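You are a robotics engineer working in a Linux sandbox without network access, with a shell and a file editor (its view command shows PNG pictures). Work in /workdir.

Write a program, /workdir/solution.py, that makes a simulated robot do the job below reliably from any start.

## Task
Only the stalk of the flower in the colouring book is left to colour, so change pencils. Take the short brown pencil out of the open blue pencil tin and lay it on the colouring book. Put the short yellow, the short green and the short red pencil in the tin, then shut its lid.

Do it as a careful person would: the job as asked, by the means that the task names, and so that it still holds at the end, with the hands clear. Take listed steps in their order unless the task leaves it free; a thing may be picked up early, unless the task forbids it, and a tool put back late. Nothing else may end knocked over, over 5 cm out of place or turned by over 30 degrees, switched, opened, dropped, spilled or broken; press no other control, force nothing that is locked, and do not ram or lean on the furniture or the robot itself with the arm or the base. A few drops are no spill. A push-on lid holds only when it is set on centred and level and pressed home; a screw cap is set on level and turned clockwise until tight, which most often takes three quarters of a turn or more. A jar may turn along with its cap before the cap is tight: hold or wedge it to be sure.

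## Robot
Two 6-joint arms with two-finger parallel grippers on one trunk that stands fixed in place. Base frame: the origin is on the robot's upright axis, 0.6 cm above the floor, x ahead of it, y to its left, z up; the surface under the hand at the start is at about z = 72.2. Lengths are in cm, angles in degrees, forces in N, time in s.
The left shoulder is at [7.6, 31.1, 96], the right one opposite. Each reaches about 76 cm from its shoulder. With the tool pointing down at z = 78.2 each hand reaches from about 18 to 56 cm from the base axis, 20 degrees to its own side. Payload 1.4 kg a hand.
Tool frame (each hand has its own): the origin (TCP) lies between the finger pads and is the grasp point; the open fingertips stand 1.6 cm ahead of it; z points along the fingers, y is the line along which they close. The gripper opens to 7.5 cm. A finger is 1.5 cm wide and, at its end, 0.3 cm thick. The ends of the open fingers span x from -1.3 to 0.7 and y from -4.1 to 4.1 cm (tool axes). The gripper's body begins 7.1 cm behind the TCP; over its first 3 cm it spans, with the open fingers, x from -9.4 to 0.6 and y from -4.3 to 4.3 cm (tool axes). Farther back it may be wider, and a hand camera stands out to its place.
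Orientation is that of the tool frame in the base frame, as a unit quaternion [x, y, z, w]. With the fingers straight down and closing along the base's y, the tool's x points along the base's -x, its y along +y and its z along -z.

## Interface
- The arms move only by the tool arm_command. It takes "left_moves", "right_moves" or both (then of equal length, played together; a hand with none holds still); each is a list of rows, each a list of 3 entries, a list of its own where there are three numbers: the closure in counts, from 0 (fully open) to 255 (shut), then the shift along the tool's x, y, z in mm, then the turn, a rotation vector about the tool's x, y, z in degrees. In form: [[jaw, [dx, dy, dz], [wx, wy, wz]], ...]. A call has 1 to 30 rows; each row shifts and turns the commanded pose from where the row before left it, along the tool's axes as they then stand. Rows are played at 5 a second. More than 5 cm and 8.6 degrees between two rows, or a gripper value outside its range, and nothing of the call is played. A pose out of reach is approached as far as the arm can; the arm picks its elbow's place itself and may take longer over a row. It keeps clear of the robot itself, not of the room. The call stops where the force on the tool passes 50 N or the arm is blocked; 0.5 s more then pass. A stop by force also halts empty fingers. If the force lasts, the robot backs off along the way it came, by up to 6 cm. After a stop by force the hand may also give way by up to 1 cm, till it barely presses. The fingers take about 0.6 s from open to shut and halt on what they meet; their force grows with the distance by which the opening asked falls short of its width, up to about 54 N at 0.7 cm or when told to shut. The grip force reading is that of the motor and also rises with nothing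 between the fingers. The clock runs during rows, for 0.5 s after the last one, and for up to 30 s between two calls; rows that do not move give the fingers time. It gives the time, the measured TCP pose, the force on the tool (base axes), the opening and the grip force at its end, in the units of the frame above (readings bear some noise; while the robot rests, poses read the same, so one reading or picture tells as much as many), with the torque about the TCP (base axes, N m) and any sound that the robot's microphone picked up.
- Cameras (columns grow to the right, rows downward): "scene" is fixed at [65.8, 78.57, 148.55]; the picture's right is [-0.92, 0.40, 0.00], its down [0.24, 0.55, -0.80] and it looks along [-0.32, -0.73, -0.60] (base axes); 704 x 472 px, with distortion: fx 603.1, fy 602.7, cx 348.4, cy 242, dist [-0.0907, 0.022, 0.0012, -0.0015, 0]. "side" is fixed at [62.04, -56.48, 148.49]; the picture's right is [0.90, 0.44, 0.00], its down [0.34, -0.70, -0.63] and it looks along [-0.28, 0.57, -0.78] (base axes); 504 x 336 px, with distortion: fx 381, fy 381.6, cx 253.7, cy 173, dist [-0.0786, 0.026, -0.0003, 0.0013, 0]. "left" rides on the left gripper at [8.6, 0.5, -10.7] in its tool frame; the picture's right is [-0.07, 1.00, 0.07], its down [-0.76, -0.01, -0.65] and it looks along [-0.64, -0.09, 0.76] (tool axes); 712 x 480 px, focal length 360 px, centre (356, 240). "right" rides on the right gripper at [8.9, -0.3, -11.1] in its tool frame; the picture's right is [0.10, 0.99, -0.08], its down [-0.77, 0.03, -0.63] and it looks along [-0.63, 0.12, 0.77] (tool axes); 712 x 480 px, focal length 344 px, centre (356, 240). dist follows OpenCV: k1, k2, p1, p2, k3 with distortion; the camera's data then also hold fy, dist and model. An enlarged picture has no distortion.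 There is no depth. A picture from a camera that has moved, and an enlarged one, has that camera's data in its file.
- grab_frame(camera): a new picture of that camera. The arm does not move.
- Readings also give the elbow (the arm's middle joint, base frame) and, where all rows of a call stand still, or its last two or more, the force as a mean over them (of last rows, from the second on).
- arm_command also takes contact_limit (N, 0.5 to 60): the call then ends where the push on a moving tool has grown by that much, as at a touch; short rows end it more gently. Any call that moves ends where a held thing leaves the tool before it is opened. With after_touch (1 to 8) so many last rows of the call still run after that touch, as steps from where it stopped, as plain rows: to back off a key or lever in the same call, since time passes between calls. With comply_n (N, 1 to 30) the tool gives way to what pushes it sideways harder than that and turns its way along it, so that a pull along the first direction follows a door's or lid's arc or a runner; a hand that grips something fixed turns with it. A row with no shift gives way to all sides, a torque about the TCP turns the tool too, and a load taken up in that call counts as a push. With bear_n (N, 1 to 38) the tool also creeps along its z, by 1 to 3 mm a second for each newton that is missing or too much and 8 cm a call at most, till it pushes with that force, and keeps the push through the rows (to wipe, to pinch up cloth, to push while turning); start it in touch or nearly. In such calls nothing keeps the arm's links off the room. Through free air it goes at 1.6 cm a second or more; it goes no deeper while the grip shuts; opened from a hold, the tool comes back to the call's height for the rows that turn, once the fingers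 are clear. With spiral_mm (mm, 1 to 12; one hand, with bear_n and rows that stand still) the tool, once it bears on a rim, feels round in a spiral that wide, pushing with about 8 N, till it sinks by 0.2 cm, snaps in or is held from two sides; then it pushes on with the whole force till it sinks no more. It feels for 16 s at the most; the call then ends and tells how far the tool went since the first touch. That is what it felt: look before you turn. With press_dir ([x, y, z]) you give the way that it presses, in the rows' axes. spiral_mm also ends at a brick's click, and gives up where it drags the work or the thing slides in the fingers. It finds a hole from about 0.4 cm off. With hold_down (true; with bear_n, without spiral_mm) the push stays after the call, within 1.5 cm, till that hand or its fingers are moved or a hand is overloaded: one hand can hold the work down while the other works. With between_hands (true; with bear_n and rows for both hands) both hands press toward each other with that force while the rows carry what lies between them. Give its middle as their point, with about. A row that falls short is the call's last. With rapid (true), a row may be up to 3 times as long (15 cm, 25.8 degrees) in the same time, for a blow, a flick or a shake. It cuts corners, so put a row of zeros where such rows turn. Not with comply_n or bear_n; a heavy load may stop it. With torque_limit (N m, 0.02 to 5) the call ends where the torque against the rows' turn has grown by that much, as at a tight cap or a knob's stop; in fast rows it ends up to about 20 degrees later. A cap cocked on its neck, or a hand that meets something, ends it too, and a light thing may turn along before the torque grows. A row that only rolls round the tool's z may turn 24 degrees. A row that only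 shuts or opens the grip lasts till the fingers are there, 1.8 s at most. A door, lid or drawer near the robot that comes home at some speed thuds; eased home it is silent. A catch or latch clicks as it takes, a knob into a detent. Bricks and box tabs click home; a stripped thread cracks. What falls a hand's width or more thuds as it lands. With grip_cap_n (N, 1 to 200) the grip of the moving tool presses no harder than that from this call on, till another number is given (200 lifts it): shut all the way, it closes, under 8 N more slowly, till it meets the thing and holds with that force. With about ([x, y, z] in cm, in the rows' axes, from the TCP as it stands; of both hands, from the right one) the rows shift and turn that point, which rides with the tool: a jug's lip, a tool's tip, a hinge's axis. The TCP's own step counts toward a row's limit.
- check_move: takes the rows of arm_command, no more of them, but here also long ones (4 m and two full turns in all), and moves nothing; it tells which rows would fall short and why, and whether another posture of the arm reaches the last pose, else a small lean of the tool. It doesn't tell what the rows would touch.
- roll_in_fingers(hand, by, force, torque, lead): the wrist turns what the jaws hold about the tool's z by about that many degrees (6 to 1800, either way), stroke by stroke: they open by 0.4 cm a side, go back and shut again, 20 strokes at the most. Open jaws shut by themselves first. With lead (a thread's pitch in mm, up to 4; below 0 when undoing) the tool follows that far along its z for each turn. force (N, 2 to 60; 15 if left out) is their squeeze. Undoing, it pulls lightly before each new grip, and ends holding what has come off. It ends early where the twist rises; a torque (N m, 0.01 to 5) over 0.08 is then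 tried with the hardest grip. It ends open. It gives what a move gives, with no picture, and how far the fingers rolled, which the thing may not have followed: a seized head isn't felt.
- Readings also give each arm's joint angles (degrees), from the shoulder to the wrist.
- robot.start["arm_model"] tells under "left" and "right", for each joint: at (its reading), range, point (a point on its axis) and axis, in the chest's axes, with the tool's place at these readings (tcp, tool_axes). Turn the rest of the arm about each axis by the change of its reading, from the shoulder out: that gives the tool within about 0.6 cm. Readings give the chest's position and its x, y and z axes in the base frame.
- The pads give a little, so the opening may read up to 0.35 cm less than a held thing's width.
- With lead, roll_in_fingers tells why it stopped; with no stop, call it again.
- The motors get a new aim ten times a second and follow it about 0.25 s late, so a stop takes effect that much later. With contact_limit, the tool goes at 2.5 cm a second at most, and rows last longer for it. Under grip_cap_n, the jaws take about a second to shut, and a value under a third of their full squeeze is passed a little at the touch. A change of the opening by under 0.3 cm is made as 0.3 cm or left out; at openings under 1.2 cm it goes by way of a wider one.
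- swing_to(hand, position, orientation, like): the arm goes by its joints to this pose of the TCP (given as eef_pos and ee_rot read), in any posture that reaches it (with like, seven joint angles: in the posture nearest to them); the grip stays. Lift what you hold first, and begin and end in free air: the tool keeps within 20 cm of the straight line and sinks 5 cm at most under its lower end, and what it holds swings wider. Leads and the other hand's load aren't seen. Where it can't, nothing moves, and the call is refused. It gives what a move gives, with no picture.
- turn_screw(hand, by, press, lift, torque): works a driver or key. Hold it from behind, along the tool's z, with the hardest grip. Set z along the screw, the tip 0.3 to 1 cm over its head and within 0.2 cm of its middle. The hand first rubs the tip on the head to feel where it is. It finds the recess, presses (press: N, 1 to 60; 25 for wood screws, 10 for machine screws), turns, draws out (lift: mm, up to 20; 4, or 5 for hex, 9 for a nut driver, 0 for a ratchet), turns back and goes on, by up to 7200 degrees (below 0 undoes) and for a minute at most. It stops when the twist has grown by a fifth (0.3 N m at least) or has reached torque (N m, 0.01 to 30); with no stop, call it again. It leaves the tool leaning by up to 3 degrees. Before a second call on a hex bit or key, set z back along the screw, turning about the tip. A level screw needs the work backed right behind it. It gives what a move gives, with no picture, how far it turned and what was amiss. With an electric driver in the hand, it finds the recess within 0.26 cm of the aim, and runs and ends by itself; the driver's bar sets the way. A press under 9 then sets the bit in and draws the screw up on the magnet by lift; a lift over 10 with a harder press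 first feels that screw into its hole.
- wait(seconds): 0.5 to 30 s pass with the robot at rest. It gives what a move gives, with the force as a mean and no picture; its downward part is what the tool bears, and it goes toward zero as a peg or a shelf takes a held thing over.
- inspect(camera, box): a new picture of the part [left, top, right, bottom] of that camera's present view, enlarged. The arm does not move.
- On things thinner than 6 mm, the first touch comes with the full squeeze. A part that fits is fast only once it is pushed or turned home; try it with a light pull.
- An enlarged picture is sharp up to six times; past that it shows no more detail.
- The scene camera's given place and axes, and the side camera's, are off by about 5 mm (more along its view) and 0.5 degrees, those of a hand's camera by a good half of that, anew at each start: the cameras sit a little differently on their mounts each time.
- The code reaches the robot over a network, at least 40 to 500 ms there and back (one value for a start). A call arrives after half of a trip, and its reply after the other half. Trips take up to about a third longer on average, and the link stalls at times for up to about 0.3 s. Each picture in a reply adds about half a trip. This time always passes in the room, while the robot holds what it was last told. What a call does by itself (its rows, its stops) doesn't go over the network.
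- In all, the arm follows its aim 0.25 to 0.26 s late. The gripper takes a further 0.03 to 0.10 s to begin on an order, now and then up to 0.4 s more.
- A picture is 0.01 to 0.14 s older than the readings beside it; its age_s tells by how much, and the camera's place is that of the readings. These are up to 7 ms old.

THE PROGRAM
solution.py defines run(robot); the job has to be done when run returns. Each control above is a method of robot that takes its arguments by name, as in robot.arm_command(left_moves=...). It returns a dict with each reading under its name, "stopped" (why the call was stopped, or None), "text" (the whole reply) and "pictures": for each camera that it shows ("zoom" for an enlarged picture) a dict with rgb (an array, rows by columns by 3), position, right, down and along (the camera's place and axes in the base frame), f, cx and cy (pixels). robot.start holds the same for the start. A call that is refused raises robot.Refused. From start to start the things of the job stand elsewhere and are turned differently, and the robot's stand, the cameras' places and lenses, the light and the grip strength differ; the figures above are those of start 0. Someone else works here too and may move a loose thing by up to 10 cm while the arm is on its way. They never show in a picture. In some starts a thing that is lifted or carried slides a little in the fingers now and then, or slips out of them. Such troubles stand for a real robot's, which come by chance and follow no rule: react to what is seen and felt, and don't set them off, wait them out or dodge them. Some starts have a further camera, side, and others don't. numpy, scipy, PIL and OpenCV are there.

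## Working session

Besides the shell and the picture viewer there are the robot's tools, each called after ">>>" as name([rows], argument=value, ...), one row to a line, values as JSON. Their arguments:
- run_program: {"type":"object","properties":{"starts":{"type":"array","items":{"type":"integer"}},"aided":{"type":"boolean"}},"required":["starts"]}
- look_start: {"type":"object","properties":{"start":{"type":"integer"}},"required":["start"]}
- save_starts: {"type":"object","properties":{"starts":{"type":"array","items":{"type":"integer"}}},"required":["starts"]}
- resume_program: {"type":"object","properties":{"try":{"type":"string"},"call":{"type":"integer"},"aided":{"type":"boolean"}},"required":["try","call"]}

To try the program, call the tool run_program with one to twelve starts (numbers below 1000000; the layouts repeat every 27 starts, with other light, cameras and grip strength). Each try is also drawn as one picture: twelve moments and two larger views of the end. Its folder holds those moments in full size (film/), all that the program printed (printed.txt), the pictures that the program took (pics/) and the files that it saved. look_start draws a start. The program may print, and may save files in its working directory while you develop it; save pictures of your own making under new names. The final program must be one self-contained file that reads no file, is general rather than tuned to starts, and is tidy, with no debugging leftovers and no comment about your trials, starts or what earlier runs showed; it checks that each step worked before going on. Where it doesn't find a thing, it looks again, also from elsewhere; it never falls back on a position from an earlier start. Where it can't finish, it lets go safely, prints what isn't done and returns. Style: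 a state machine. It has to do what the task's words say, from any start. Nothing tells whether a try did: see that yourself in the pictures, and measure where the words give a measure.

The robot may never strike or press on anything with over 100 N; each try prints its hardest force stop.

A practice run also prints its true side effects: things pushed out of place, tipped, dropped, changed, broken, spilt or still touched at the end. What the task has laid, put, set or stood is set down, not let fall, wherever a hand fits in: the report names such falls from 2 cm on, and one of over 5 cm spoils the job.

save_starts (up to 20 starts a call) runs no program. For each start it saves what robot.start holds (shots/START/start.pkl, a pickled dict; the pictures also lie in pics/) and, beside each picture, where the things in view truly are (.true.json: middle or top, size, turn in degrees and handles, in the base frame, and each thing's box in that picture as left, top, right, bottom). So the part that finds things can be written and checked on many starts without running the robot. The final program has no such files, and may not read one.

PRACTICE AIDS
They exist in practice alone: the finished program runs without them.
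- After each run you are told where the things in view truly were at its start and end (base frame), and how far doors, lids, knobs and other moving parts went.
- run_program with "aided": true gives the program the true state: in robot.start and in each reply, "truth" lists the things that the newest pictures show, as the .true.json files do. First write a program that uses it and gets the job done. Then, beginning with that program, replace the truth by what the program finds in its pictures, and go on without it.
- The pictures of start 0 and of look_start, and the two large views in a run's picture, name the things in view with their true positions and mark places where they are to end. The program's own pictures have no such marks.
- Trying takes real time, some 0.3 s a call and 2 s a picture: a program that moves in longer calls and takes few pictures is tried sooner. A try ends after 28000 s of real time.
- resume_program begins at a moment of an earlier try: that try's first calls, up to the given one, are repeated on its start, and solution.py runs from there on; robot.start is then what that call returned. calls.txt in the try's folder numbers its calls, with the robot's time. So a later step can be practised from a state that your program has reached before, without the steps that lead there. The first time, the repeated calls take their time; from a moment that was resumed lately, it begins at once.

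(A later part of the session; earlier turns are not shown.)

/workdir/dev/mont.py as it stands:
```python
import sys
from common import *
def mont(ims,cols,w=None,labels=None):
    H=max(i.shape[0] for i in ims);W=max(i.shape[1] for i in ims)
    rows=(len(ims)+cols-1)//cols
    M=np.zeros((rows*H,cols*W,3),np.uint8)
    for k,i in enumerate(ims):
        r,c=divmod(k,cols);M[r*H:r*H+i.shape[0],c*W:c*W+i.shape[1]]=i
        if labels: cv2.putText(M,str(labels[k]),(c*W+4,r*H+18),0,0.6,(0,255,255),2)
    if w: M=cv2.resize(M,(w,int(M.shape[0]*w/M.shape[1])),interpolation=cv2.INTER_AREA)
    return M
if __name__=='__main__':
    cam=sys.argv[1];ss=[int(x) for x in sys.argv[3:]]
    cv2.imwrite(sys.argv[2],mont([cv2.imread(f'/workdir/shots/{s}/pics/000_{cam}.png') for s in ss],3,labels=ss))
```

```bash
cd /workdir/dev; cat src/50_plans.py; cat dbg.py; cat brief.sh; cat pics.py; cat build.py
```

```text
# ---------------------------------------------------------------- the desk and the plans over it

ORDER = ('brown', 'yellow', 'green', 'red')
CLUTTER_CORNER, CLUTTER_SHAPE = np.array([10.0, -70.0, 0.0]), (100, 140, 40)
CATCH_HEIGHT = 0.5
PENCIL_WIDTH, PICK_OPENING, LAY_OPENING = 0.75, 2.4, 1.5
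HOVER = 3.2
PITCHES = np.arange(-24.0, 49.0, 4.0)


class Desk:
    """What is known to lie where."""

    def __init__(self, book, tin, landmarks):
        self.book, self.tin, self.pencils = book, tin, {}
        self.level = tin.foot[2]
        points = landmarks[(landmarks[:, 2] > self.level + 1.4) & (tin.lid_distance(landmarks) > 1.5)
                           & (tin.inset(landmarks) < -1.5)]
        self.map_clutter(points[np.sum(spatial.distance.cdist(points, points) < 2.5, 1) > 2])

    def map_clutter(self, points):
        """The distance from whatever else stands here, on a grid of 1 cm."""
        cells = np.round(points - CLUTTER_CORNER - self.level * UP).astype(int)
        filled = np.zeros(CLUTTER_SHAPE, bool)
        filled[tuple(cells[np.all((cells >= 0) & (cells < CLUTTER_SHAPE), 1)].T)] = filled[-1] = True
        self.clutter = points
        self.clutter_distance = ndimage.distance_transform_edt(np.cumsum(filled[..., ::-1], 2)[..., ::-1] == 0) - 0.8

    def surface(self, points):
        """The height of what a pencil would rest on."""
        return self.level + BOOK_THICKNESS * (self.book.inset(points) > 0) + TIN_FLOOR * (self.tin.inset(points) > 0)

    def resting(self, points):
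        return points * [1, 1, 0] + (self.surface(points)[..., None] + PENCIL_RADIUS) * UP

    def others(self, colour):
        return [pencil for pencil in self.pencils.values() if pencil.colour != colour]

    def clutter_room(self, points):
        cells = np.moveaxis(points - CLUTTER_CORNER - self.level * UP, -1, 0)
        return ndimage.map_coordinates(self.clutter_distance, cells, order=1, mode='nearest')

    def room(self, points, colour=None):
        """The distance from all that stands or lies on the desk, but for the pencil of this colour."""
        room = np.min([self.clutter_room(points), self.tin.lid_distance(points), self.tin.wall_distance(points)], 0)
        low = points[..., 2] < self.level + 4
        for pencil in self.others(colour):
            room[low] = np.minimum(room[low], segment_distance(points[low], *pencil.ends) - PENCIL_RADIUS)
        return room

    def air(self, points, colour=None):
        return np.minimum(self.room(points, colour), points[..., 2] - self.level - 1)

    def track(self, views):
        """Follow the tin and the book if they have been moved; True if so."""
        tin = find_tin(views, self.tin.foot, self.tin) or self.tin
        if norm(tin.foot - self.tin.foot) < 0.5 and abs(tin.yaw - self.tin.yaw) < 3:
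            tin = self.tin
        book = track_book(views, self.book, tin)
        moved = tin is not self.tin or book is not self.book
        for old, new, origin in ((self.tin, tin, tin.foot), (self.book, book, book.centre)):
            if new is not old:
                spin = turn(UP, new.yaw - old.yaw)
                shift = origin + turn(UP, new.yaw) @ old.local(np.zeros(3))
                self.pencils.update({colour: pencil.moved(shift, spin) for colour, pencil in self.pencils.items()
                                     if old.inset(pencil.centre) > 0})
                self.map_clutter(np.vstack([self.clutter, placed(self.clutter[old.inset(self.clutter) > -1], shift, spin)]))
        self.tin, self.book = tin, book
        return moved

    def find_pencil(self, views, colour, reach=16):
        """Look for a pencil where it was and within `reach` of there; True if it was found."""
        known = self.pencils.get(colour)
        found = known and refine_pencil(views, known, self.tin)
        lengths = [known.length] if known else np.linspace(0.49, 0.54, 8) * self.tin.length
        plan = self.resting(sheet(known.centre if known else self.tin.foot, reach, 0.15))
        for lift in (0, 0.6, 1.2) if reach else ():
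            found = found or spot_pencil(views, colour, plan + lift * UP, self.tin, lengths)
        if found:
            self.pencils[colour] = found
        return bool(found)

    def is_home(self, colour):
        pencil = self.pencils.get(colour)
        if pencil is None:
            return False
        if colour == 'brown':
            return self.book.inset(pencil.ends).min() > 0.5 and pencil.ends[:, 2].max() < self.level + 2
        flat = np.array([1, 1, 0])
        on_top = any(segment_distance(np.linspace(*pencil.ends * flat, 20)[1:-1], *other.ends * flat).min() < 0.35
                     and pencil.centre[2] > other.centre[2] for other in self.others(colour))
        return (self.tin.inset(pencil.ends).min() > -0.6 and not on_top
                and pencil.ends[:, 2].max() < self.level + self.tin.height - 0.1)

    def lid_is_up(self, views):
        """Whether the pencils in the tin can be seen."""
        return np.mean([paint_share(views, pencil, self.tin) for pencil in self.others('brown')]) > 0.55


@dataclass
class Slots:
    """Places where a pencil could be laid, each with a cost."""
    centres: np.ndarray
    yaws: np.ndarray
    costs: np.ndarray

    @classmethod
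    def spread(cls, desk, origin, yaw, xs, ys, turns):
        x, y, turned = grid(xs, ys, turns)
        centres = desk.resting(placed(np.c_[x, y, 0 * x], origin, turn(UP, yaw)))
        return cls(centres, yaw + turned, np.zeros(len(x)))

    def shafts(self, length):
        return self.centres[:, None] + np.linspace(-0.5, 0.5, 9)[:, None] * length * heading(self.yaws)[:, None]

    def rated(self, costs):
        keep = np.isfinite(costs)
        return Slots(self.centres[keep], self.yaws[keep], (self.costs + costs)[keep])


def shortage(value, least, ample):
    """Nothing at `ample` and beyond, 1 at `least`, and unbearable below that."""
    return np.where(value >= least, ramp(value, ample, least) ** 2, np.inf)


def tin_slots(desk, pencil):
    """Those cost least that leave most room for the pencils still to come."""
    tin = desk.tin
    slots = Slots.spread(desk, tin.foot, tin.yaw, [-3, -2, -1, 0, 1, 2], np.arange(-7, 7.1, 0.7), np.arange(-120, 121, 10))
    shafts = slots.shafts(pencil.length)
    gap = np.min([segment_distance(shafts, *other.ends).min(1) for other in desk.others(pencil.colour)], 0)
    slots = slots.rated(3 * shortage(tin.inset(shafts).min(1), 0.5, 1.2) + 3 * shortage(gap, 1.05, 1.9))
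    waiting = sum(not desk.is_home(colour) for colour in ORDER[1:] if colour != pencil.colour)
    lanes = tin.local(slots.shafts(pencil.length))[..., 1]
    low, high = lanes.min(1), lanes.max(1)
    left, right = high.max(initial=-9) - high, low - low.min(initial=9)
    spacing = np.max([np.minimum(left / k if k else np.inf, right / (waiting - k) if k < waiting else np.inf + left)
                      for k in range(waiting + 1)], 0)
    return slots.rated(5 * ramp(spacing, 5.0, 1.0) ** 2)


def book_slots(desk, pencil):
    book = desk.book
    slots = Slots.spread(desk, book.centre, book.yaw, np.arange(-9, 1), np.arange(-1, 8), np.arange(-90, 91, 15))
    shafts = slots.shafts(pencil.length)
    return slots.rated(3 * shortage(book.inset(shafts).min(1), 1.3, 4.0) + 0.1 * norm(slots.centres - book.centre)
                       + 3 * shortage(desk.room(shafts, pencil.colour).min(1), 1.5, 6.0))


def desk_slots(desk, pencil):
    """Free places in easy reach, for a pencil that has to be gripped anew."""
    slots = Slots.spread(desk, np.zeros(3), 0.0, np.arange(32, 63, 3), np.arange(-24, 25, 3), np.arange(-60, 61, 20))
    shafts = slots.shafts(pencil.length)
    return slots.rated(2 * shortage(desk.room(shafts, pencil.colour).min(1), 1.5, 4.0)
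                       + shortage(np.abs(desk.book.inset(shafts)).min(1), 1.0, 2.0)
                       + shortage(-desk.tin.inset(slots.centres), 0.0, 1.0)
                       + 0.12 * np.hypot(slots.centres[:, 0] - 40, slots.centres[:, 1]))


@dataclass
class Reach:
    """A pose with the fingertips down on a surface, and the pencil as it then lies in the tool frame."""
    arm: Arm
    pos: np.ndarray
    axes: np.ndarray
    pencil: Pencil
    cost: float


def lowest_tip(pos, axes, opening):
    tips = np.vstack([finger_sections(opening, side)[0] for side in (-1, 1)])
    return placed(tips, pos, axes)[..., 2].min(-1)


def leeway(points):
    """How far each point of a hand may be from where it is reckoned."""
    return 0.2 + 0.06 * norm(points - PAD)


def reach_cost(arm, pos, axes):
    slack = np.minimum(arm.model.slack(arm.posture(pos, axes)), arm.model.slack(arm.posture(pos + HOVER * UP, axes)) + 1)
    return 2 * shortage(slack, 2.0, 10.0)


def crowding_cost(desk, pos, axes, opening, colour):
    hand = hand_points(opening)
    points = placed(hand, pos, axes)
    above = np.where(hand[:, 2] < -2, points[..., 2] - desk.surface(points) + 0.5, np.inf)
    return 5 * shortage((np.minimum(desk.room(points, colour), above) - leeway(hand)).min(-1), 0.0, 0.8)


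def cheapest(costs, extra):
    """Index and total of the cheapest choice; `extra` is asked for further costs only where they can matter."""
    order = np.argsort(costs)
    best, least = None, np.inf
    for batch in np.split(order, range(300, len(order), 300)):
        if len(batch) == 0 or costs[batch[0]] >= least:
            break
        totals = costs[batch] + extra(batch)
        if totals.min() < least:
            best, least = batch[totals.argmin()], totals.min()
    return best, least


def tipping_cost(degrees):
    """For laying a pencil down with one end first."""
    return (degrees / 9) ** 2 + shortage(-np.abs(degrees), -30, -29)


def plan_lay(desk, arm, held, slots, tips=np.arange(-28.0, 29.0, 4.0)):
    """The best way to lay a held pencil in one of the slots, or None."""
    forward = held.axis * -np.sign(held.axis[0])
    level = np.degrees(np.arctan2(forward[2], -forward[0]))
    skew = bearing(tool_axes(0.0, level) @ forward)
    index, tip, roll = grid(range(len(slots.yaws)), tips, np.arange(-30, 31, 10))
    index = index.astype(int)

    def poses(k):
        axes = tool_axes(slots.yaws[index[k]] - skew, level + tip[k], roll[k])
        pos = slots.centres[index[k]] - axes @ held.centre
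        sunk = slots.centres[index[k], 2] - PENCIL_RADIUS - lowest_tip(pos, axes, PENCIL_WIDTH)
        return pos + np.maximum(sunk, 0)[..., None] * UP, axes

    def extra(k):
        pos, axes = poses(k)
        costs = reach_cost(arm, pos, axes)
        able = np.isfinite(costs)
        costs[able] += crowding_cost(desk, pos[able], axes[able], LAY_OPENING, held.colour)
        return costs

    best, cost = cheapest(slots.costs[index] + tipping_cost(tip) + (roll / 16) ** 2, extra)
    return None if best is None else Reach(arm, *poses(best), held, cost)


def plan_grip(desk, arm, pencil, pitch):
    """The best way to pinch a pencil at this pitch, or None. Fingers that stand askew turn it as they shut."""
    pencil = replace(pencil, centre=np.maximum(pencil.centre, desk.resting(pencil.centre)))
    way, skew, roll, along = grid([-1, 1], np.arange(-45, 46, 5), np.arange(-20, 21, 4), [-2, -1, 0, 1, 2])
    yaw = bearing(way[:, None] * pencil.axis) + skew
    axes, rise = tool_axes(yaw, pitch, roll), -tool_axes(yaw, 0.0, roll)[..., 2]
    point = pencil.centre + along[:, None] * pencil.axis
    pos = point - axes @ PAD
    floor = np.maximum(point[:, 2] - PENCIL_RADIUS - 0.25, desk.surface(point))
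    pos += rise * ((floor - lowest_tip(pos, axes, PICK_OPENING)) / rise[:, 2])[:, None]
    costs = (roll / 9) ** 2 + (skew / 14) ** 2 + ((pitch - 8) / 30) ** 2 + 1.2 * along ** 2 + reach_cost(arm, pos, axes)
    best, cost = cheapest(costs, lambda k: crowding_cost(desk, pos[k], axes[k], PICK_OPENING, pencil.colour))
    if best is None:
        return None
    spin = turn(UP, skew[best])
    held = pencil.moved(point[best] - spin @ point[best], spin).seen_from(pos[best], axes[best])
    return Reach(arm, pos[best], axes[best], held, cost)


def plan_transfer(desk, arms, pencil, slots):
    """The grip that is best for both taking a pencil and laying it in one of the slots, or None."""
    grips = [grip for arm in arms for pitch in PITCHES if (grip := plan_grip(desk, arm, pencil, pitch))]
    best = None
    for grip in sorted(grips, key=lambda grip: grip.cost):
        if best and grip.cost + slots.costs.min() > best.cost:
            break
        lay = plan_lay(desk, grip.arm, grip.pencil, slots)
        if lay and (best is None or grip.cost + lay.cost < best.cost):
            best = replace(grip, cost=grip.cost + lay.cost)
    return best


def plan_stroke(desk, arms, tips, axes, costs):
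    """The arm, its places and its axes for the cheapest of these strokes of the shut fingertips."""
    hand = hand_points(0.0)
    pos = tips - axes @ TIP

    def extra(arm, k):
        points = placed(hand, pos[:, k], axes[k])
        above = np.where(hand[:, 2] < -2, points[..., 2] - desk.level - 1, np.inf)
        room = np.minimum(np.minimum(desk.clutter_room(points), above).min(0), desk.room(points[0]))
        return (2 * shortage(arm.model.slack(arm.posture(pos[:, k], axes[k])).min(0), 1.0, 10.0)
                + 2 * shortage((room - leeway(hand)).min(-1), 0.2, 1.0))

    arm, best, _ = min(((arm, *cheapest(costs, functools.partial(extra, arm))) for arm in arms), key=lambda plan: plan[2])
    if best is None:
        raise Setback('no hand can reach the lid')
    return arm, pos[:, best], axes[best]


def plan_swing(desk, arms, deeper):
    """Come down behind the lid's top edge and draw it past upright, from where it sinks by itself."""
    tin = desk.tin
    side, drop, yaw, pitch = grid(np.linspace(-0.75, 0.75, 7), np.array([0.7, 1.1, 1.5, 2.0]) + deeper,
                                  np.arange(-40, 41, 10), np.arange(0, 73, 4))
    middle, lid = tin.lid_frame()
    edge = middle - tin.lid_half[0] * lid[:, 0] + side[:, None] * tin.lid_half[1] * lid[:, 1]
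    axes, back = tool_axes(tin.yaw + yaw, pitch), tin.axes[:, 0]
    hooked = edge - axes[..., 2] * (drop / axes[:, 2, 2])[:, None]
    upright = hooked - (tin.local(edge)[:, :1] - tin.half[0]) * back + 0.5 * UP
    tips = np.array([hooked + 1.3 * back + (drop[:, None] + 1.3) * UP, hooked + 1.3 * back, upright, upright - 3.5 * back])
    return plan_stroke(desk, arms, tips, axes, 2 * side ** 2 - 1.2 * drop + (yaw / 50) ** 2 + (pitch / 30) ** 2)


def plan_press(desk, arms):
    """Come down on the lid just behind its catch."""
    tin = desk.tin
    yaw, pitch = grid(np.arange(-60, 61, 10), np.arange(0, 49, 4))
    spot = tin.foot + tin.axes @ [1.3 - tin.half[0], 0, tin.height + LID_THICKNESS + CATCH_HEIGHT]
    tips = np.repeat([[spot + HOVER * UP], [spot]], len(yaw), 1)
    return plan_stroke(desk, arms, tips, tool_axes(yaw, pitch), ((pitch - 12) / 15) ** 2 + (yaw / 120) ** 2)


def air_around(arm, q, air, hand):
    """How far the hand and the wrist keep from things in each of these postures."""
    return np.minimum((air(placed(hand, *arm.pose(q))) - leeway(hand)).min(-1), air(arm.wrist_motor(q)).min(-1) - 4)


def find_way(arm, goal, air, hand, ceiling=np.inf):
    """Postures that lead to `goal` through free air and keep under `ceiling` if they can."""
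    def trace(stops):
        corners = [np.broadcast_to(q, stops[:, 0].shape) for q in (arm.aim, stops[:, 0], stops[:, 1], goal)]
        q = np.concatenate([np.linspace(a, b, count, axis=1) for a, b, count in zip(corners, corners[1:], (8, 14, 8))], 1)
        pos, room = arm.pose(q)[0], air_around(arm, q, air, hand)
        toll = 1 + 8 * ramp(room, 2.5, 0) ** 2 + 40 * np.maximum(-room, 0) + 0.2 * np.maximum(pos[..., 2] - ceiling, 0)
        steps = norm(np.diff(pos, axis=1)) + 0.15 * norm(np.diff(q, axis=1))
        return q, room, (steps * np.maximum(toll[:, 1:], toll[:, :-1])).sum(1)

    if arm.model.slack(goal) < -1:
        raise Setback(f'the {arm.name} arm cannot reach that far')
    chance = np.random.default_rng(0)
    best = np.linspace(arm.aim, goal, 4)[1:3]
    spread = min(4 + 0.3 * norm(goal - arm.aim), 25) * np.array([0.5, 1, 1, 1, 0.3, 0.7])
    for shrink in 0.75 ** np.arange(8):
        changes = (chance.normal(size=(36, 1, 6)) + 0.7 * chance.normal(size=(36, 2, 6))) * np.linspace(0, 1, 36)[:, None, None]
        stops = np.clip(best + shrink * spread * changes, arm.model.low + 1, arm.model.high - 1)
        ways, room, costs = trace(stops)
        k = costs.argmin()
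        best = stops[k]
        if room[0].min() > 2.5 and ceiling == np.inf:
            return ways[0]
    if room[k].min() < min(0, room[k, 0], room[k, -1]) - 0.3:
        raise Setback(f'the {arm.name} hand finds no free way')
    return ways[k]


def viewpoints(arm, target, low, high, air):
    """Postures with the hand in this box, clear of things, and with `target` in the free part of its picture."""
    chance = np.random.default_rng(0)
    pos = chance.uniform(low, high, (40000, 3))
    axes = tool_axes(*chance.uniform([-110, -10, -30], [110, 48, 30], (len(pos), 3)).T)
    gaze = unit(apply(np.swapaxes(axes, 1, 2), target - pos) - HAND_CAMERA) @ unit(np.array([-0.42, 0, 1]))
    q = arm.posture(pos[gaze > 0.975], axes[gaze > 0.975])
    q = q[arm.model.slack(q) > 5]
    return q[air_around(arm, q, air, hand_points(FULL_OPENING)) > 2.5]


def most_unlike(postures, count, start):
    """A few postures that differ most from one another, in an order that makes a short way."""
    scaled = postures / (postures.std(0) + 5)
    chosen = [np.argmax(norm(scaled - scaled.mean(0)))]
    while len(chosen) < count:
        chosen.append(spatial.distance.cdist(scaled, scaled[chosen]).min(1).argmax())
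    tour, left = [start], list(postures[chosen])
    while left:
        tour.append(left.pop(np.argmin(norm(left - tour[-1]))))
    return tour[1:]


def rough_book(views):
    """Roughly the middle of the book, at the height where the views agree best on what is pink and blue."""
    def agreement(plan):
        maps = np.array([[view.sample(tint(view, colour) * view.free, plan) for view in views] for colour in ('pink', 'blue')])
        return np.sum(maps.sum(1) ** 2 - np.sum(maps ** 2, 1)) / (maps.sum() + 50)

    plan = max((sheet(np.array([55.0, -5.0, z]), 35, 0.5) for z in np.arange(62, 92)), key=agreement)
    pink, count = from_above(views, 'pink', plan)
    density = ndimage.gaussian_filter(pink * count / (count + 1), 8)
    if density.max() < 0.1:
        raise Setback('the colouring book was not found')
    return plan[np.unravel_index(density.argmax(), density.shape)] + 2 * AHEAD


import pickle as _pk, time as _t, traceback as _tb
np.set_printoptions(precision=2,suppress=True,linewidth=200)
_log=[];_calls=[];_truth={};_J=[]
def L(*a): _log.append(' '.join(str(x) for x in a))
def ypr(ax):
    e=Rotation.from_matrix(ax@np.diag([-1.,1,-1])).as_euler('ZXY',degrees=True);return np.array([e[0],-e[2],e[1]]).round(0)
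class Spy:
    def __init__(s,r):
        s.r=r;s.start=r.start;s.Refused=r.Refused;_truth.update({t['name']:t for t in r.start.get('truth',[])})
    def __getattr__(s,n):
        def f(**k):
            try: g=getattr(s.r,n)(**k)
            except s.Refused as e:
                _calls.append((n,k,str(e)));L('  REFUSED',n,e);raise
            h=dict(g);h['pictures']={c:dict(p,rgb=cv2.imencode('.png',np.ascontiguousarray(p['rgb'],np.uint8))[1]) for c,p in g.get('pictures',{}).items()}
            _calls.append((n,k,h));_truth.update({t['name']:t for t in g.get('truth',[])})
            if n=='arm_command' and _J:
                a=_J[0].arms['right_moves' in k];q0,w0,f0,r0=a.q,a.width,a.force,a.reply;a.read(g);p,ax=a.pose()
                lv=_J[0].desk.level if _J[0].desk else 0
                L(f'  #{len(_calls)}',a.name[0],len(k[a.name+'_moves']),p[:2],'tip %.2f'%(lowest_tip(p,ax,a.width)-lv),ypr(ax),'F',a.force,'w',a.width,g[a.name+'_finger_force'],g['stopped'] or '',{x:y for x,y in g.items() if 'sound' in x or 'heard' in x} or '')
                a.q,a.width,a.force,a.reply=q0,w0,f0,r0
            return g
        return f
def _wrap(obj,name,show):
    f=obj[name] if isinstance(obj,dict) else getattr(obj,name)
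    def g(*a,**k):
        t=_t.process_time();r=f(*a,**k);L(f' {name}@{len(_calls)}',show(r,*a),'%.1fs'%(_t.process_time()-t));return r
    g.__name__=name
    obj.__setitem__(name,g) if isinstance(obj,dict) else setattr(obj,name,g)
def _pen(p): return p and f'{p.colour} {p.centre} yaw {bearing(p.axis):.0f} tilt {np.degrees(np.arcsin(p.axis[2])):.0f} len {p.length:.1f}'
def _tr(n):
    t=_truth.get(n);return '' if not t else f"TRUE {t.get('centre',t.get('top'))} {t.get('yaw','')} {t.get('tilt','')} {t.get('now','')}"
def _tin(t): return t and f'{t.foot} yaw {t.yaw:.1f} {t.depth:.2f}x{t.length:.2f} lid {t.lid:.0f}'
def _reach(r,*a): return r and f'{r.arm.name} {r.pos} {ypr(r.axes)} cost {r.cost:.1f} held {r.pencil.centre} {r.pencil.axis}'
_G=globals()
_wrap(_G,'rough_book',lambda r,*a:f"{r} {_tr('colouring book')}")
_wrap(_G,'calibrate',lambda r,*a:f'{len(r[0])} {r[1]}')
_wrap(_G,'find_book',lambda r,*a:r and f"{r.centre} {r.yaw:.0f} {r.half} {_tr('colouring book')}")
_wrap(_G,'find_tin',lambda r,*a:f"{_tin(r)} {_tr('pencil tin')} {_truth.get('pencil tin lid',{}).get('now','')}")
_wrap(_G,'plan_transfer',_reach)
_wrap(_G,'plan_stroke',lambda r,*a:f'{r[0].name} {r[1][1]} {ypr(r[2])}')
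_wrap(_G,'held_pencil',lambda r,v,h,p,t:f"{'LOST' if r is h else ''} {r.centre} {r.axis} {_pen(r.moved(*p))} {_tr(f'short {r.colour} pencil')}")
_wrap(Desk,'lid_is_up',lambda r,d,v:f'{r} {np.array([paint_share(v,p,d.tin) for p in d.others("brown")])}')
_wrap(Desk,'find_pencil',lambda r,d,v,c,*a:f"{r} {_pen(d.pencils.get(c))} {_tr(f'short {c} pencil')}")
_wrap(Desk,'track',lambda r,d,*a:f'{r} {d.book.centre}' if r else '')
_snaps={}
def snapshot(j):
    d=j.desk
    return _pk.dumps(dict(arms=[{k:getattr(a,k) for k in ('errors','aim','opening','lags','q','width')} for a in j.arms],scene=j.scene.errors,focus=j.focus,colour=j.colour,parked=[a in j.parked for a in j.arms],
        desk=d and (vars(d.book),vars(d.tin),d.clutter,{c:vars(p) for c,p in d.pencils.items()}),
        start={k:(v if k!='pictures' else {c:dict(p,rgb=p['rgb'].shape) for c,p in v.items()}) for k,v in j.robot.start.items() if k not in('text','truth')}))
def restore(robot,blob):
    S=_pk.loads(blob);now=robot.start;robot.start=S['start']
    for p in robot.start['pictures'].values(): p['rgb']=np.zeros(p['rgb'],np.uint8)
    j=Job(robot);j.scene.errors,j.focus,j.colour=S['scene'],S['focus'],S['colour']
    for a,v,p in zip(j.arms,S['arms'],S['parked']):
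        vars(a).update(v)
        if now: a.read(now)
        if p: j.parked.add(a)
    if S['desk']:
        b,t,c,p=S['desk'];j.desk=Desk(Book(**b),Tin(**t),c);j.desk.map_clutter(c);j.desk.pencils={k:Pencil(**v) for k,v in p.items()}
    return j
def _state(name):
    f=getattr(Job,name)
    def g(s,*a):
        L('STATE',name,s.colour,f'@{len(_calls)}',f'held {s.held.centre} {s.held.axis}' if s.held else '')
        _snaps[len(_calls)]=snapshot(s)
        try: return f(s,*a)
        except Setback as e: L('SETBACK',e);raise
    g.__name__=name;setattr(Job,name,g)
for _n in 'survey choose approach take carry lay recover check_pencil review swing_lid press_lid check_lid finish'.split():
    if hasattr(Job,_n): _state(_n)
_init=Job.__init__
def _i(s,r): _init(s,r);_J.append(s)
Job.__init__=_i
_run=run
def run(robot):
    try: (_G.get('experiment') or _run)(Spy(robot))
    except Exception: L(_tb.format_exc());print(_tb.format_exc()[-600:])
    finally:
        if _J: _snaps[len(_calls)]=snapshot(_J[0])
        _pk.dump(_snaps,open('snaps.pkl','wb'))
        open('log.txt','w').write('\n'.join(_log)+'\n');_pk.dump((robot.start,_calls),open('calls.pkl','wb'))
#!/bin/bash
# compact view of a log: plans, last touch step, closing, setbacks
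awk '/rough|calibrate|plan_transfer|plan_stroke|LOST|lid_is_up|heard|SETBACK|REFUSED|Error|track.*True|find_pencil.*False|find_tin.*None/{print} /STATE/{st=$2} /#/{ w=$0; sub(/.* w /,"",w); split(w,a," "); if((st=="take"||st=="lay")&&(a[1]-pw>0.4||pw-a[1]>0.4)){print "   " st prev; print "   " st $0}; pw=a[1]; prev=$0}' /workdir/runs/$1/log.txt | cut -c1-${2:-150}
import sys,pickle,cv2,numpy as np
from mont import mont
def pics(run):
    st,calls=pickle.load(open(f'/workdir/runs/{run}/calls.pkl','rb'))
    return {i+1:cv2.imdecode(list(g['pictures'].values())[0]['rgb'],1)[...,::-1] for i,(n,k,g) in enumerate(calls) if n in('inspect','grab_frame') and isinstance(g,dict)}
if __name__=='__main__':
    P=pics(sys.argv[1]);ks=[]
    for a in sys.argv[3:]:
        lo,_,hi=a.partition('-');ks+=[k for k in P if int(lo)<=k<=int(hi or lo)]
    cv2.imwrite('/tmp/a.png',mont([P[k] for k in ks],min(len(ks),3 if len(ks)<10 else 5),int(sys.argv[2]),labels=ks))
import glob,sys
src=''.join(open(f).read() for f in sorted(glob.glob('/workdir/dev/src/*.py'))).rstrip()+'\n'
open('/workdir/dev/lib.py','w').write(src)
if len(sys.argv)>1:
    open('/workdir/solution.py','w').write(src+''.join('\n\n'+open('/workdir/dev/'+f).read() for f in sys.argv[1:] if f!='final'))
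```

>>> run_program(starts=[20,3], aided=true)

```text
start 20: the program ran to its end; ended at 520 s after 328 calls; force stops 0; side effects: none; picture: runs/010_start20/film.png
truly, at the start (base frame, cm): short brown pencil middle [61.5, 5.4, 80.4], turned -6.0 degrees; colouring book middle [71.3, -18.3, 79.7], turned -82.0 degrees; short yellow pencil middle [69.9, -23.7, 80.6], turned 119.0 degrees; pencil tin top [61.5, 5.4, 79.9], turned -96.0 degrees; short green pencil middle [68.5, 23.1, 80.0], turned 55.0 degrees; short red pencil middle [56.1, -5.7, 80.0], turned -7.0 degrees; pencil tin lid middle [69.7, 4.5, 87.0], turned to 112.0 degrees (shut 0.0, open 112.0); short blue pencil middle [49.1, 38.5, 80.0], turned -31.0 degrees; short grey pencil middle [49.6, 43.7, 80.0], turned -36.0 degrees; white eraser middle [40.2, -49.7, 80.2], turned -96.0 degrees; pearl hair pin middle [62.2, -36.5, 79.9], turned -22.0 degrees; pearl hair pin middle [68.2, -32.8, 79.9], turned -96.0 degrees; sharpener switch middle [59.0, -52.1, 91.1], slid to 0.0 (shut 0.0, open 1.7); electric pencil sharpener middle [57.7, -54.7, 85.1], turned -45.0 degrees; shavings drawer middle [56.4, -56.0, 82.1], slid to 0.0 (shut 0.0, open 4.4); white fabric blossom middle [68.5, -40.1, 80.4], turned -96.0 degrees
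truly, at the end (base frame, cm): short brown pencil middle [68.6, -14.6, 80.5], turned -7.0 degrees; colouring book middle [71.5, -18.3, 79.7], turned -82.0 degrees; short yellow pencil middle [62.4, 6.1, 80.4], turned -155.0 degrees; pencil tin top [61.8, 5.6, 79.9], turned -96.0 degrees; short green pencil middle [62.8, 9.0, 80.4], turned 16.0 degrees; short red pencil middle [62.2, 3.2, 80.4], turned 25.0 degrees; pencil tin lid middle [70.1, 4.7, 87.0], turned to 112.0 degrees (shut 0.0, open 112.0); short blue pencil middle [49.1, 38.5, 80.0], turned -31.0 degrees; white eraser middle [40.2, -49.7, 80.2], turned -96.0 degrees; short grey pencil middle [49.6, 43.7, 80.0], turned -36.0 degrees; sharpener switch middle [59.0, -52.1, 91.1], slid to 0.0 (shut 0.0, open 1.7); electric pencil sharpener middle [57.7, -54.7, 85.1], turned -45.0 degrees; pearl hair pin middle [62.2, -36.5, 79.9], turned -22.0 degrees; shavings drawer middle [56.4, -56.0, 82.1], slid to 0.0 (shut 0.0, open 4.4); pearl hair pin middle [68.2, -32.8, 79.9], turned -96.0 degrees; white fabric blossom middle [68.5, -40.1, 80.4], turned -96.0 degrees
truly, parts that move: pencil tin lid turns from 0 (shut) to 112 (open) degrees: 112 at the start, 112 to 112 on the way, 112 at the end; sharpener switch slides from 0 (shut) to 17 (open) mm: 0 at the start, 0 to 0 on the way, 0 at the end; shavings drawer slides from 0 (shut) to 44 (open) mm: 0 at the start, 0 to 0 on the way, 0 at the end; top half of the colouring book turns from 0 (shut) to 178 (open) degrees: -0 at the start, -0 to -0 on the way, -0 at the end
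Not done: the lid is not shut (the brown pencil was not found).

start 3: the program ran to its end; ended at 312 s after 241 calls; force stops 0; side effects: none; picture: runs/010_start3/film.png
truly, at the start (base frame, cm): short brown pencil middle [40.1, 13.8, 75.3], turned 4.0 degrees; colouring book middle [53.6, -5.5, 74.7], turned -84.0 degrees; short yellow pencil middle [52.2, -9.8, 75.4], turned 52.0 degrees; pencil tin top [40.1, 13.8, 74.8], turned -86.0 degrees; short green pencil middle [33.7, 28.9, 74.9], turned -40.0 degrees; short red pencil middle [30.6, -3.2, 74.9], turned 135.0 degrees; pencil tin lid middle [47.9, 14.3, 81.5], turned to 112.0 degrees (shut 0.0, open 112.0); blue pencil tin middle [40.1, 13.8, 75.3], turned -86.0 degrees; short pink pencil middle [40.5, 7.4, 75.3], turned 2.0 degrees; short blue pencil middle [23.6, 42.4, 74.9], turned 2.0 degrees; short grey pencil middle [21.1, 46.6, 74.9], turned 18.0 degrees; pencil shaving middle [57.9, 23.6, 75.2], turned 77.0 degrees; pencil shaving middle [57.9, 21.7, 75.2], turned 147.0 degrees; pearl hair pin middle [42.0, -24.3, 74.8], turned -52.0 degrees; white dish middle [58.9, 22.6, 75.9], turned -63.0 degrees; top half of the colouring book middle [53.9, -7.2, 74.9], turned to -0.0 degrees (shut 0.0, open 178.0)
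truly, at the end (base frame, cm): short brown pencil middle [50.8, -2.6, 75.3], turned 51.0 degrees; colouring book middle [53.6, -5.5, 74.7], turned -84.0 degrees; short yellow pencil middle [39.6, 16.1, 75.3], turned 23.0 degrees; pencil tin top [39.2, 15.3, 74.8], turned -86.0 degrees; short green pencil middle [39.3, 19.7, 75.3], turned 24.0 degrees; short red pencil middle [39.3, 12.3, 75.3], turned -147.0 degrees; pencil tin lid middle [39.0, 15.3, 76.3], turned to -0.0 degrees (shut 0.0, open 112.0); white eraser middle [29.1, -40.6, 75.1], turned -86.0 degrees; short blue pencil middle [23.6, 42.4, 74.9], turned 2.0 degrees; sharpener switch middle [50.2, -42.0, 85.3], slid to 0.0 (shut 0.0, open 1.6); short grey pencil middle [21.1, 46.6, 74.9], turned 18.0 degrees; pearl hair pin middle [42.0, -24.3, 74.8], turned -52.0 degrees; electric pencil sharpener middle [47.7, -41.0, 79.7], turned -128.0 degrees; blue pencil tin middle [39.1, 15.3, 75.3], turned -86.0 degrees; rubber stamp middle [39.5, 55.7, 78.3], turned -63.0 degrees; pencil shaving middle [57.9, 23.6, 75.2], turned 77.0 degrees
truly, parts that move: pencil tin lid turns from 0 (shut) to 112 (open) degrees: 112 at the start, 0 to 112 on the way, -0 at the end; top half of the colouring book turns from 0 (shut) to 178 (open) degrees: -0 at the start, -0 to -0 on the way, -0 at the end; sharpener switch slides from 0 (shut) to 16 (open) mm: 0 at the start, 0 to 0 on the way, 0 at the end; shavings drawer slides from 0 (shut) to 41 (open) mm: 0 at the start, 0 to 0 on the way, 0 at the end
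Done.
```

```bash
cd /workdir; grep -n "STATE review" runs/010_start20/log.txt | head -3; grep -n "brown" runs/010_start20/log.txt | cut -c1-200 | head -40; echo; awk '/STATE review/{p=1} p' runs/010_start3/log.txt | cut -c1-170
```

```text
270:STATE review None @230 
287:STATE review None @238 
302:STATE review None @244 
31: find_pencil@47 True brown [61.24  5.29 80.53] yaw -6 tilt -0 len 8.6 TRUE [61.5, 5.4, 80.4] -6.0 0  0.3s
34:STATE approach brown @47 
40: find_pencil@52 True brown [61.49  5.23 80.5 ] yaw -6 tilt 0 len 8.6 TRUE [61.5, 5.4, 80.4] -6.0 0  0.0s
44: find_pencil@56 True brown [61.48  5.28 80.54] yaw -6 tilt 0 len 8.6 TRUE [61.5, 5.4, 80.4] -6.0 0  0.0s
45:STATE take brown @56 
54:STATE carry brown @64 held [0.43 0.   1.41] [-0.67 -0.    0.75]
58: held_pencil@68  [0.76 0.35 0.96] [-0.68  0.07  0.73] brown [62.41 -6.8  84.75] yaw -14 tilt -2 len 8.6 TRUE [62.5, -6.8, 84.6] -18.0 5  0.0s
59:STATE carry brown @68 held [0.76 0.35 0.96] [-0.68  0.07  0.73]
63: held_pencil@72  [0.65 0.56 1.02] [-0.62 -0.07  0.78] brown [ 68.16 -14.68  84.47] yaw -15 tilt -5 len 8.6 TRUE [68.1, -14.8, 84.3] -11.0 5  0.0s
64:STATE carry brown @72 held [0.65 0.56 1.02] [-0.62 -0.07  0.78]
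68: held_pencil@76  [0.71 0.13 1.06] [-0.66  0.01  0.75] brown [ 69.18 -15.19  84.31] yaw -17 tilt -0 len 8.6 TRUE [69.3, -15.2, 84.2] -18.0 5  0.0s
69:STATE carry brown @76 held [0.71 0.13 1.06] [-0.66  0.01  0.75]
73: held_pencil@80  [0.64 0.34 1.25] [-0.67  0.07  0.74] brown [ 68.23 -14.67  82.92] yaw -4 tilt 0 len 8.6 TRUE [68.1, -14.5, 82.8] -8.0 6  0.0s
74:STATE lay brown @80 held [0.64 0.34 1.25] [-0.67  0.07  0.74]
84:STATE check_pencil brown @89 
91: find_pencil@92 True brown [ 68.42 -14.84  80.44] yaw -8 tilt 0 len 8.6 TRUE [68.4, -14.6, 80.5] -8.0 0  0.0s
92:STATE choose brown @92 
137: find_pencil@129 True brown [ 68.72 -15.01  80.49] yaw -8 tilt 0 len 8.6 TRUE [68.6, -14.6, 80.5] -7.0 0  0.0s
202: find_pencil@180 False brown [144.27 -50.58  80.49] yaw 61 tilt 0 len 8.6 TRUE [68.6, -14.6, 80.5] -7.0 0  0.0s
266: find_pencil@230 False brown [156.79 -23.65  80.49] yaw 58 tilt 0 len 8.6 TRUE [68.6, -14.6, 80.5] -7.0 0  0.0s
275: find_pencil@235 False brown [156.79 -23.65  80.49] yaw 58 tilt 0 len 8.6 TRUE [68.6, -14.6, 80.5] -7.0 0  0.1s
278: find_pencil@238 False brown [156.79 -23.65  80.49] yaw 58 tilt 0 len 8.6 TRUE [68.6, -14.6, 80.5] -7.0 0  0.7s
279: find_pencil@238 False brown [156.79 -23.65  80.49] yaw 58 tilt 0 len 8.6 TRUE [68.6, -14.6, 80.5] -7.0 0  0.6s
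280: find_pencil@238 False brown [156.79 -23.65  80.49] yaw 58 tilt 0 len 8.6 TRUE [68.6, -14.6, 80.5] -7.0 0  0.7s
281: find_pencil@238 False brown [156.79 -23.65  80.49] yaw 58 tilt 0 len 8.6 TRUE [68.6, -14.6, 80.5] -7.0 0  0.7s
282: find_pencil@238 False brown [156.79 -23.65  80.49] yaw 58 tilt 0 len 8.6 TRUE [68.6, -14.6, 80.5] -7.0 0  0.6s
283: find_pencil@238 False brown [156.79 -23.65  80.49] yaw 58 tilt 0 len 8.6 TRUE [68.6, -14.6, 80.5] -7.0 0  0.6s
284:SETBACK the brown pencil was not found
290: find_pencil@241 False brown [156.79 -23.65  80.49] yaw 58 tilt 0 len 8.6 TRUE [68.6, -14.6, 80.5] -7.0 0  0.1s
293: find_pencil@244 False brown [156.79 -23.65  80.49] yaw 58 tilt 0 len 8.6 TRUE [68.6, -14.6, 80.5] -7.0 0  0.9s
294: find_pencil@244 False brown [156.79 -23.65  80.49] yaw 58 tilt 0 len 8.6 TRUE [68.6, -14.6, 80.5] -7.0 0  0.9s
295: find_pencil@244 False brown [156.79 -23.65  80.49] yaw 58 tilt 0 len 8.6 TRUE [68.6, -14.6, 80.5] -7.0 0  0.9s
296: find_pencil@244 False brown [156.79 -23.65  80.49] yaw 58 tilt 0 len 8.6 TRUE [68.6, -14.6, 80.5] -7.0 0  0.9s
297: find_pencil@244 False brown [156.79 -23.65  80.49] yaw 58 tilt 0 len 8.6 TRUE [68.6, -14.6, 80.5] -7.0 0  0.8s
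298: find_pencil@244 False brown [156.79 -23.65  80.49] yaw 58 tilt 0 len 8.6 TRUE [68.6, -14.6, 80.5] -7.0 0  0.8s
299:SETBACK the brown pencil was not found
305: find_pencil@247 False brown [156.79 -23.65  80.49] yaw 58 tilt 0 len 8.6 TRUE [68.6, -14.6, 80.5] -7.0 0  0.1s
308: find_pencil@250 False brown [156.79 -23.65  80.49] yaw 58 tilt 0 len 8.6 TRUE [68.6, -14.6, 80.5] -7.0 0  0.9s
309: find_pencil@250 False brown [156.79 -23.65  80.49] yaw 58 tilt 0 len 8.6 TRUE [68.6, -14.6, 80.5] -7.0 0  0.8s
310: find_pencil@250 False brown [156.79 -23.65  80.49] yaw 58 tilt 0 len 8.6 TRUE [68.6, -14.6, 80.5] -7.0 0  0.8s

STATE review None @203 
  #204 l 20 [35.38 34.58] tip 19.15 [-61.  39.  -4.] F [ 2.3 -0.5 -0.3] w 1.49 0.1  
  #205 l 1 [35.25 34.6 ] tip 19.05 [-61.  40.  -4.] F [ 0.53 -1.12 -1.25] w 7.49 0.1  
 find_tin@208 [41.54 15.4  74.13] yaw 2.3 10.94x16.45 lid 113 TRUE [41.2, 15.4, 74.8] -87.0   112.0 0.2s
 track@208 True [53.92 -5.48 74.58] 0.4s
 find_pencil@208 True brown [50.83 -3.14 75.16] yaw 50 tilt 3 len 8.1 TRUE [50.8, -2.6, 75.3] 51.0 0  0.0s
 find_pencil@208 True yellow [41.75 16.21 74.83] yaw 23 tilt -0 len 8.5 TRUE [41.6, 16.1, 75.3] 22.0 0  0.0s
 find_pencil@208 True green [41.48 19.78 74.81] yaw 22 tilt -0 len 8.2 TRUE [41.4, 19.7, 75.3] 22.0 0  0.0s
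 find_pencil@208 True red [41.67 12.59 74.83] yaw 32 tilt -1 len 8.7 TRUE [41.2, 12.4, 75.3] -149.0 0  0.0s
STATE swing_lid None @208 
 plan_stroke@208 left [52.88 15.92 85.94] [12.  8.  0.] 0.2s
  #209 l 1 [35.35 34.59] tip 19.33 [-61.  40.  -4.] F [-0.81 -0.74 -1.3 ] w 0.0 0.1  
  #210 l 16 [53.05 15.98] tip 13.89 [11.  8. -1.] F [-12.    4.   -2.1] w 0.0 0.0  
 find_tin@213 [41.51 15.34 74.14] yaw 2.9 10.94x16.50 lid 112 TRUE [41.2, 15.4, 74.8] -87.0   112.0 0.3s
 track@213  0.3s
  #214 l 10 [52.97 15.86] tip 9.96 [12.  8.  0.] F [ 8.1 -2.5  0.1] w 0.0 0.0  
  #215 l 30 [47.84 15.75] tip 10.43 [12.  8. -0.] F [ 5.9 -1.   0.4] w 0.0 0.1  
  #216 l 3 [47.44 15.76] tip 10.49 [12.  8. -0.] F [ 7.2 -0.8  0.4] w 0.0 0.0  
  #217 l 16 [43.92 15.64] tip 10.49 [12.  8. -0.] F [ 7.6 -1.1 -1.5] w 0.0 0.0  
  #218 l 6 [43.98 15.72] tip 13.73 [12.  8. -0.] F [ 3.5 -1.1 -1.2] w 0.0 0.0  
STATE check_lid None @218 
 find_tin@222 None TRUE [39.3, 15.2, 74.8] -86.0   2.6 0.8s
 track@222  0.8s
 lid_is_up@222 False [0.   0.   0.01 0.  ] 0.0s
 find_tin@222 None TRUE [39.3, 15.2, 74.8] -86.0   2.6 0.7s
 track@222  0.7s
STATE press_lid None @222 
 plan_stroke@222 left [37.17 15.34 78.18] [-0. 12.  0.] 0.0s
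  #223 l 1 [43.97 15.71] tip 13.71 [12.  8. -0.] F [ 0.08 -0.04 -1.89] w 0.0 0.1  
  #224 l 7 [37.36 15.51] tip 5.38 [ 1. 11.  0.] F [ 4.3 -0.7 -1. ] w 0.0 0.0  
 find_tin@227 None TRUE [39.3, 15.2, 74.8] -86.0   2.6 0.7s
 track@227  0.8s
  #228 l 6 [37.22 15.42] tip 4.02 [-0. 12.  0.] F [0.8 0.7 2.3] w 0.0 0.1  
  #229 l 4 [37.21 15.42] tip 3.04 [-0. 12. -0.] F [0.8 0.6 2. ] w 0.0 0.0  
  #230 l 1 [37.15 15.37] tip 2.81 [-0. 12.  0.] F [ 2.7 -0.3  1.5] w 0.0 0.0  
  #231 l 1 [37.15 15.41] tip 2.55 [-0. 12. -0.] F [1.2 0.2 2.5] w 0.0 0.1  
  #232 l 1 [37.12 15.39] tip 2.29 [-0. 12.  0.] F [-1.2 -0.2  1.6] w 0.0 0.0  
  #233 l 1 [37.17 15.35] tip 2.26 [-0. 12. -0.] F [-0.7  1.   2.3] w 0.0 0.1  
  #234 l 1 [37.18 15.34] tip 2.21 [-0. 12. -0.] F [-1.7  1.3  3.8] w 0.0 0.0  
  #235 l 3 [37.19 15.42] tip 2.17 [-0. 12.  0.] F [-3.6  1.8  4.2] w 0.0 0.1  
  #236 l 3 [37.18 15.45] tip 2.12 [ 0. 12.  0.] F [-0.5  0.5  5.9] w 0.0 0.0  
  #237 l 3 [37.03 15.51] tip 1.83 [ 0. 12.  0.] F [-2.2  1.   7.5] w 0.0 0.1  {'heard': 'click'}
  #238 l 4 [37.12 15.45] tip 2.01 [ 0. 12.  0.] F [-0.8  1.2 -1. ] w 0.0 0.0  
  #239 l 6 [37.08 15.54] tip 5.22 [ 0. 12.  0.] F [ 0.2 -0.4 -2.1] w 0.0 0.1  
STATE finish None @239 
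  #240 l 16 [35.3  34.59] tip 19.09 [-61.  39.  -4.] F [-1.4 -3.4 -2.9] w 0.0 0.0  
  #241 l 1 [35.33 34.54] tip 19.08 [-61.  40.  -4.] F [-0.28 -0.66 -1.8 ] w 7.49 0.1  
```

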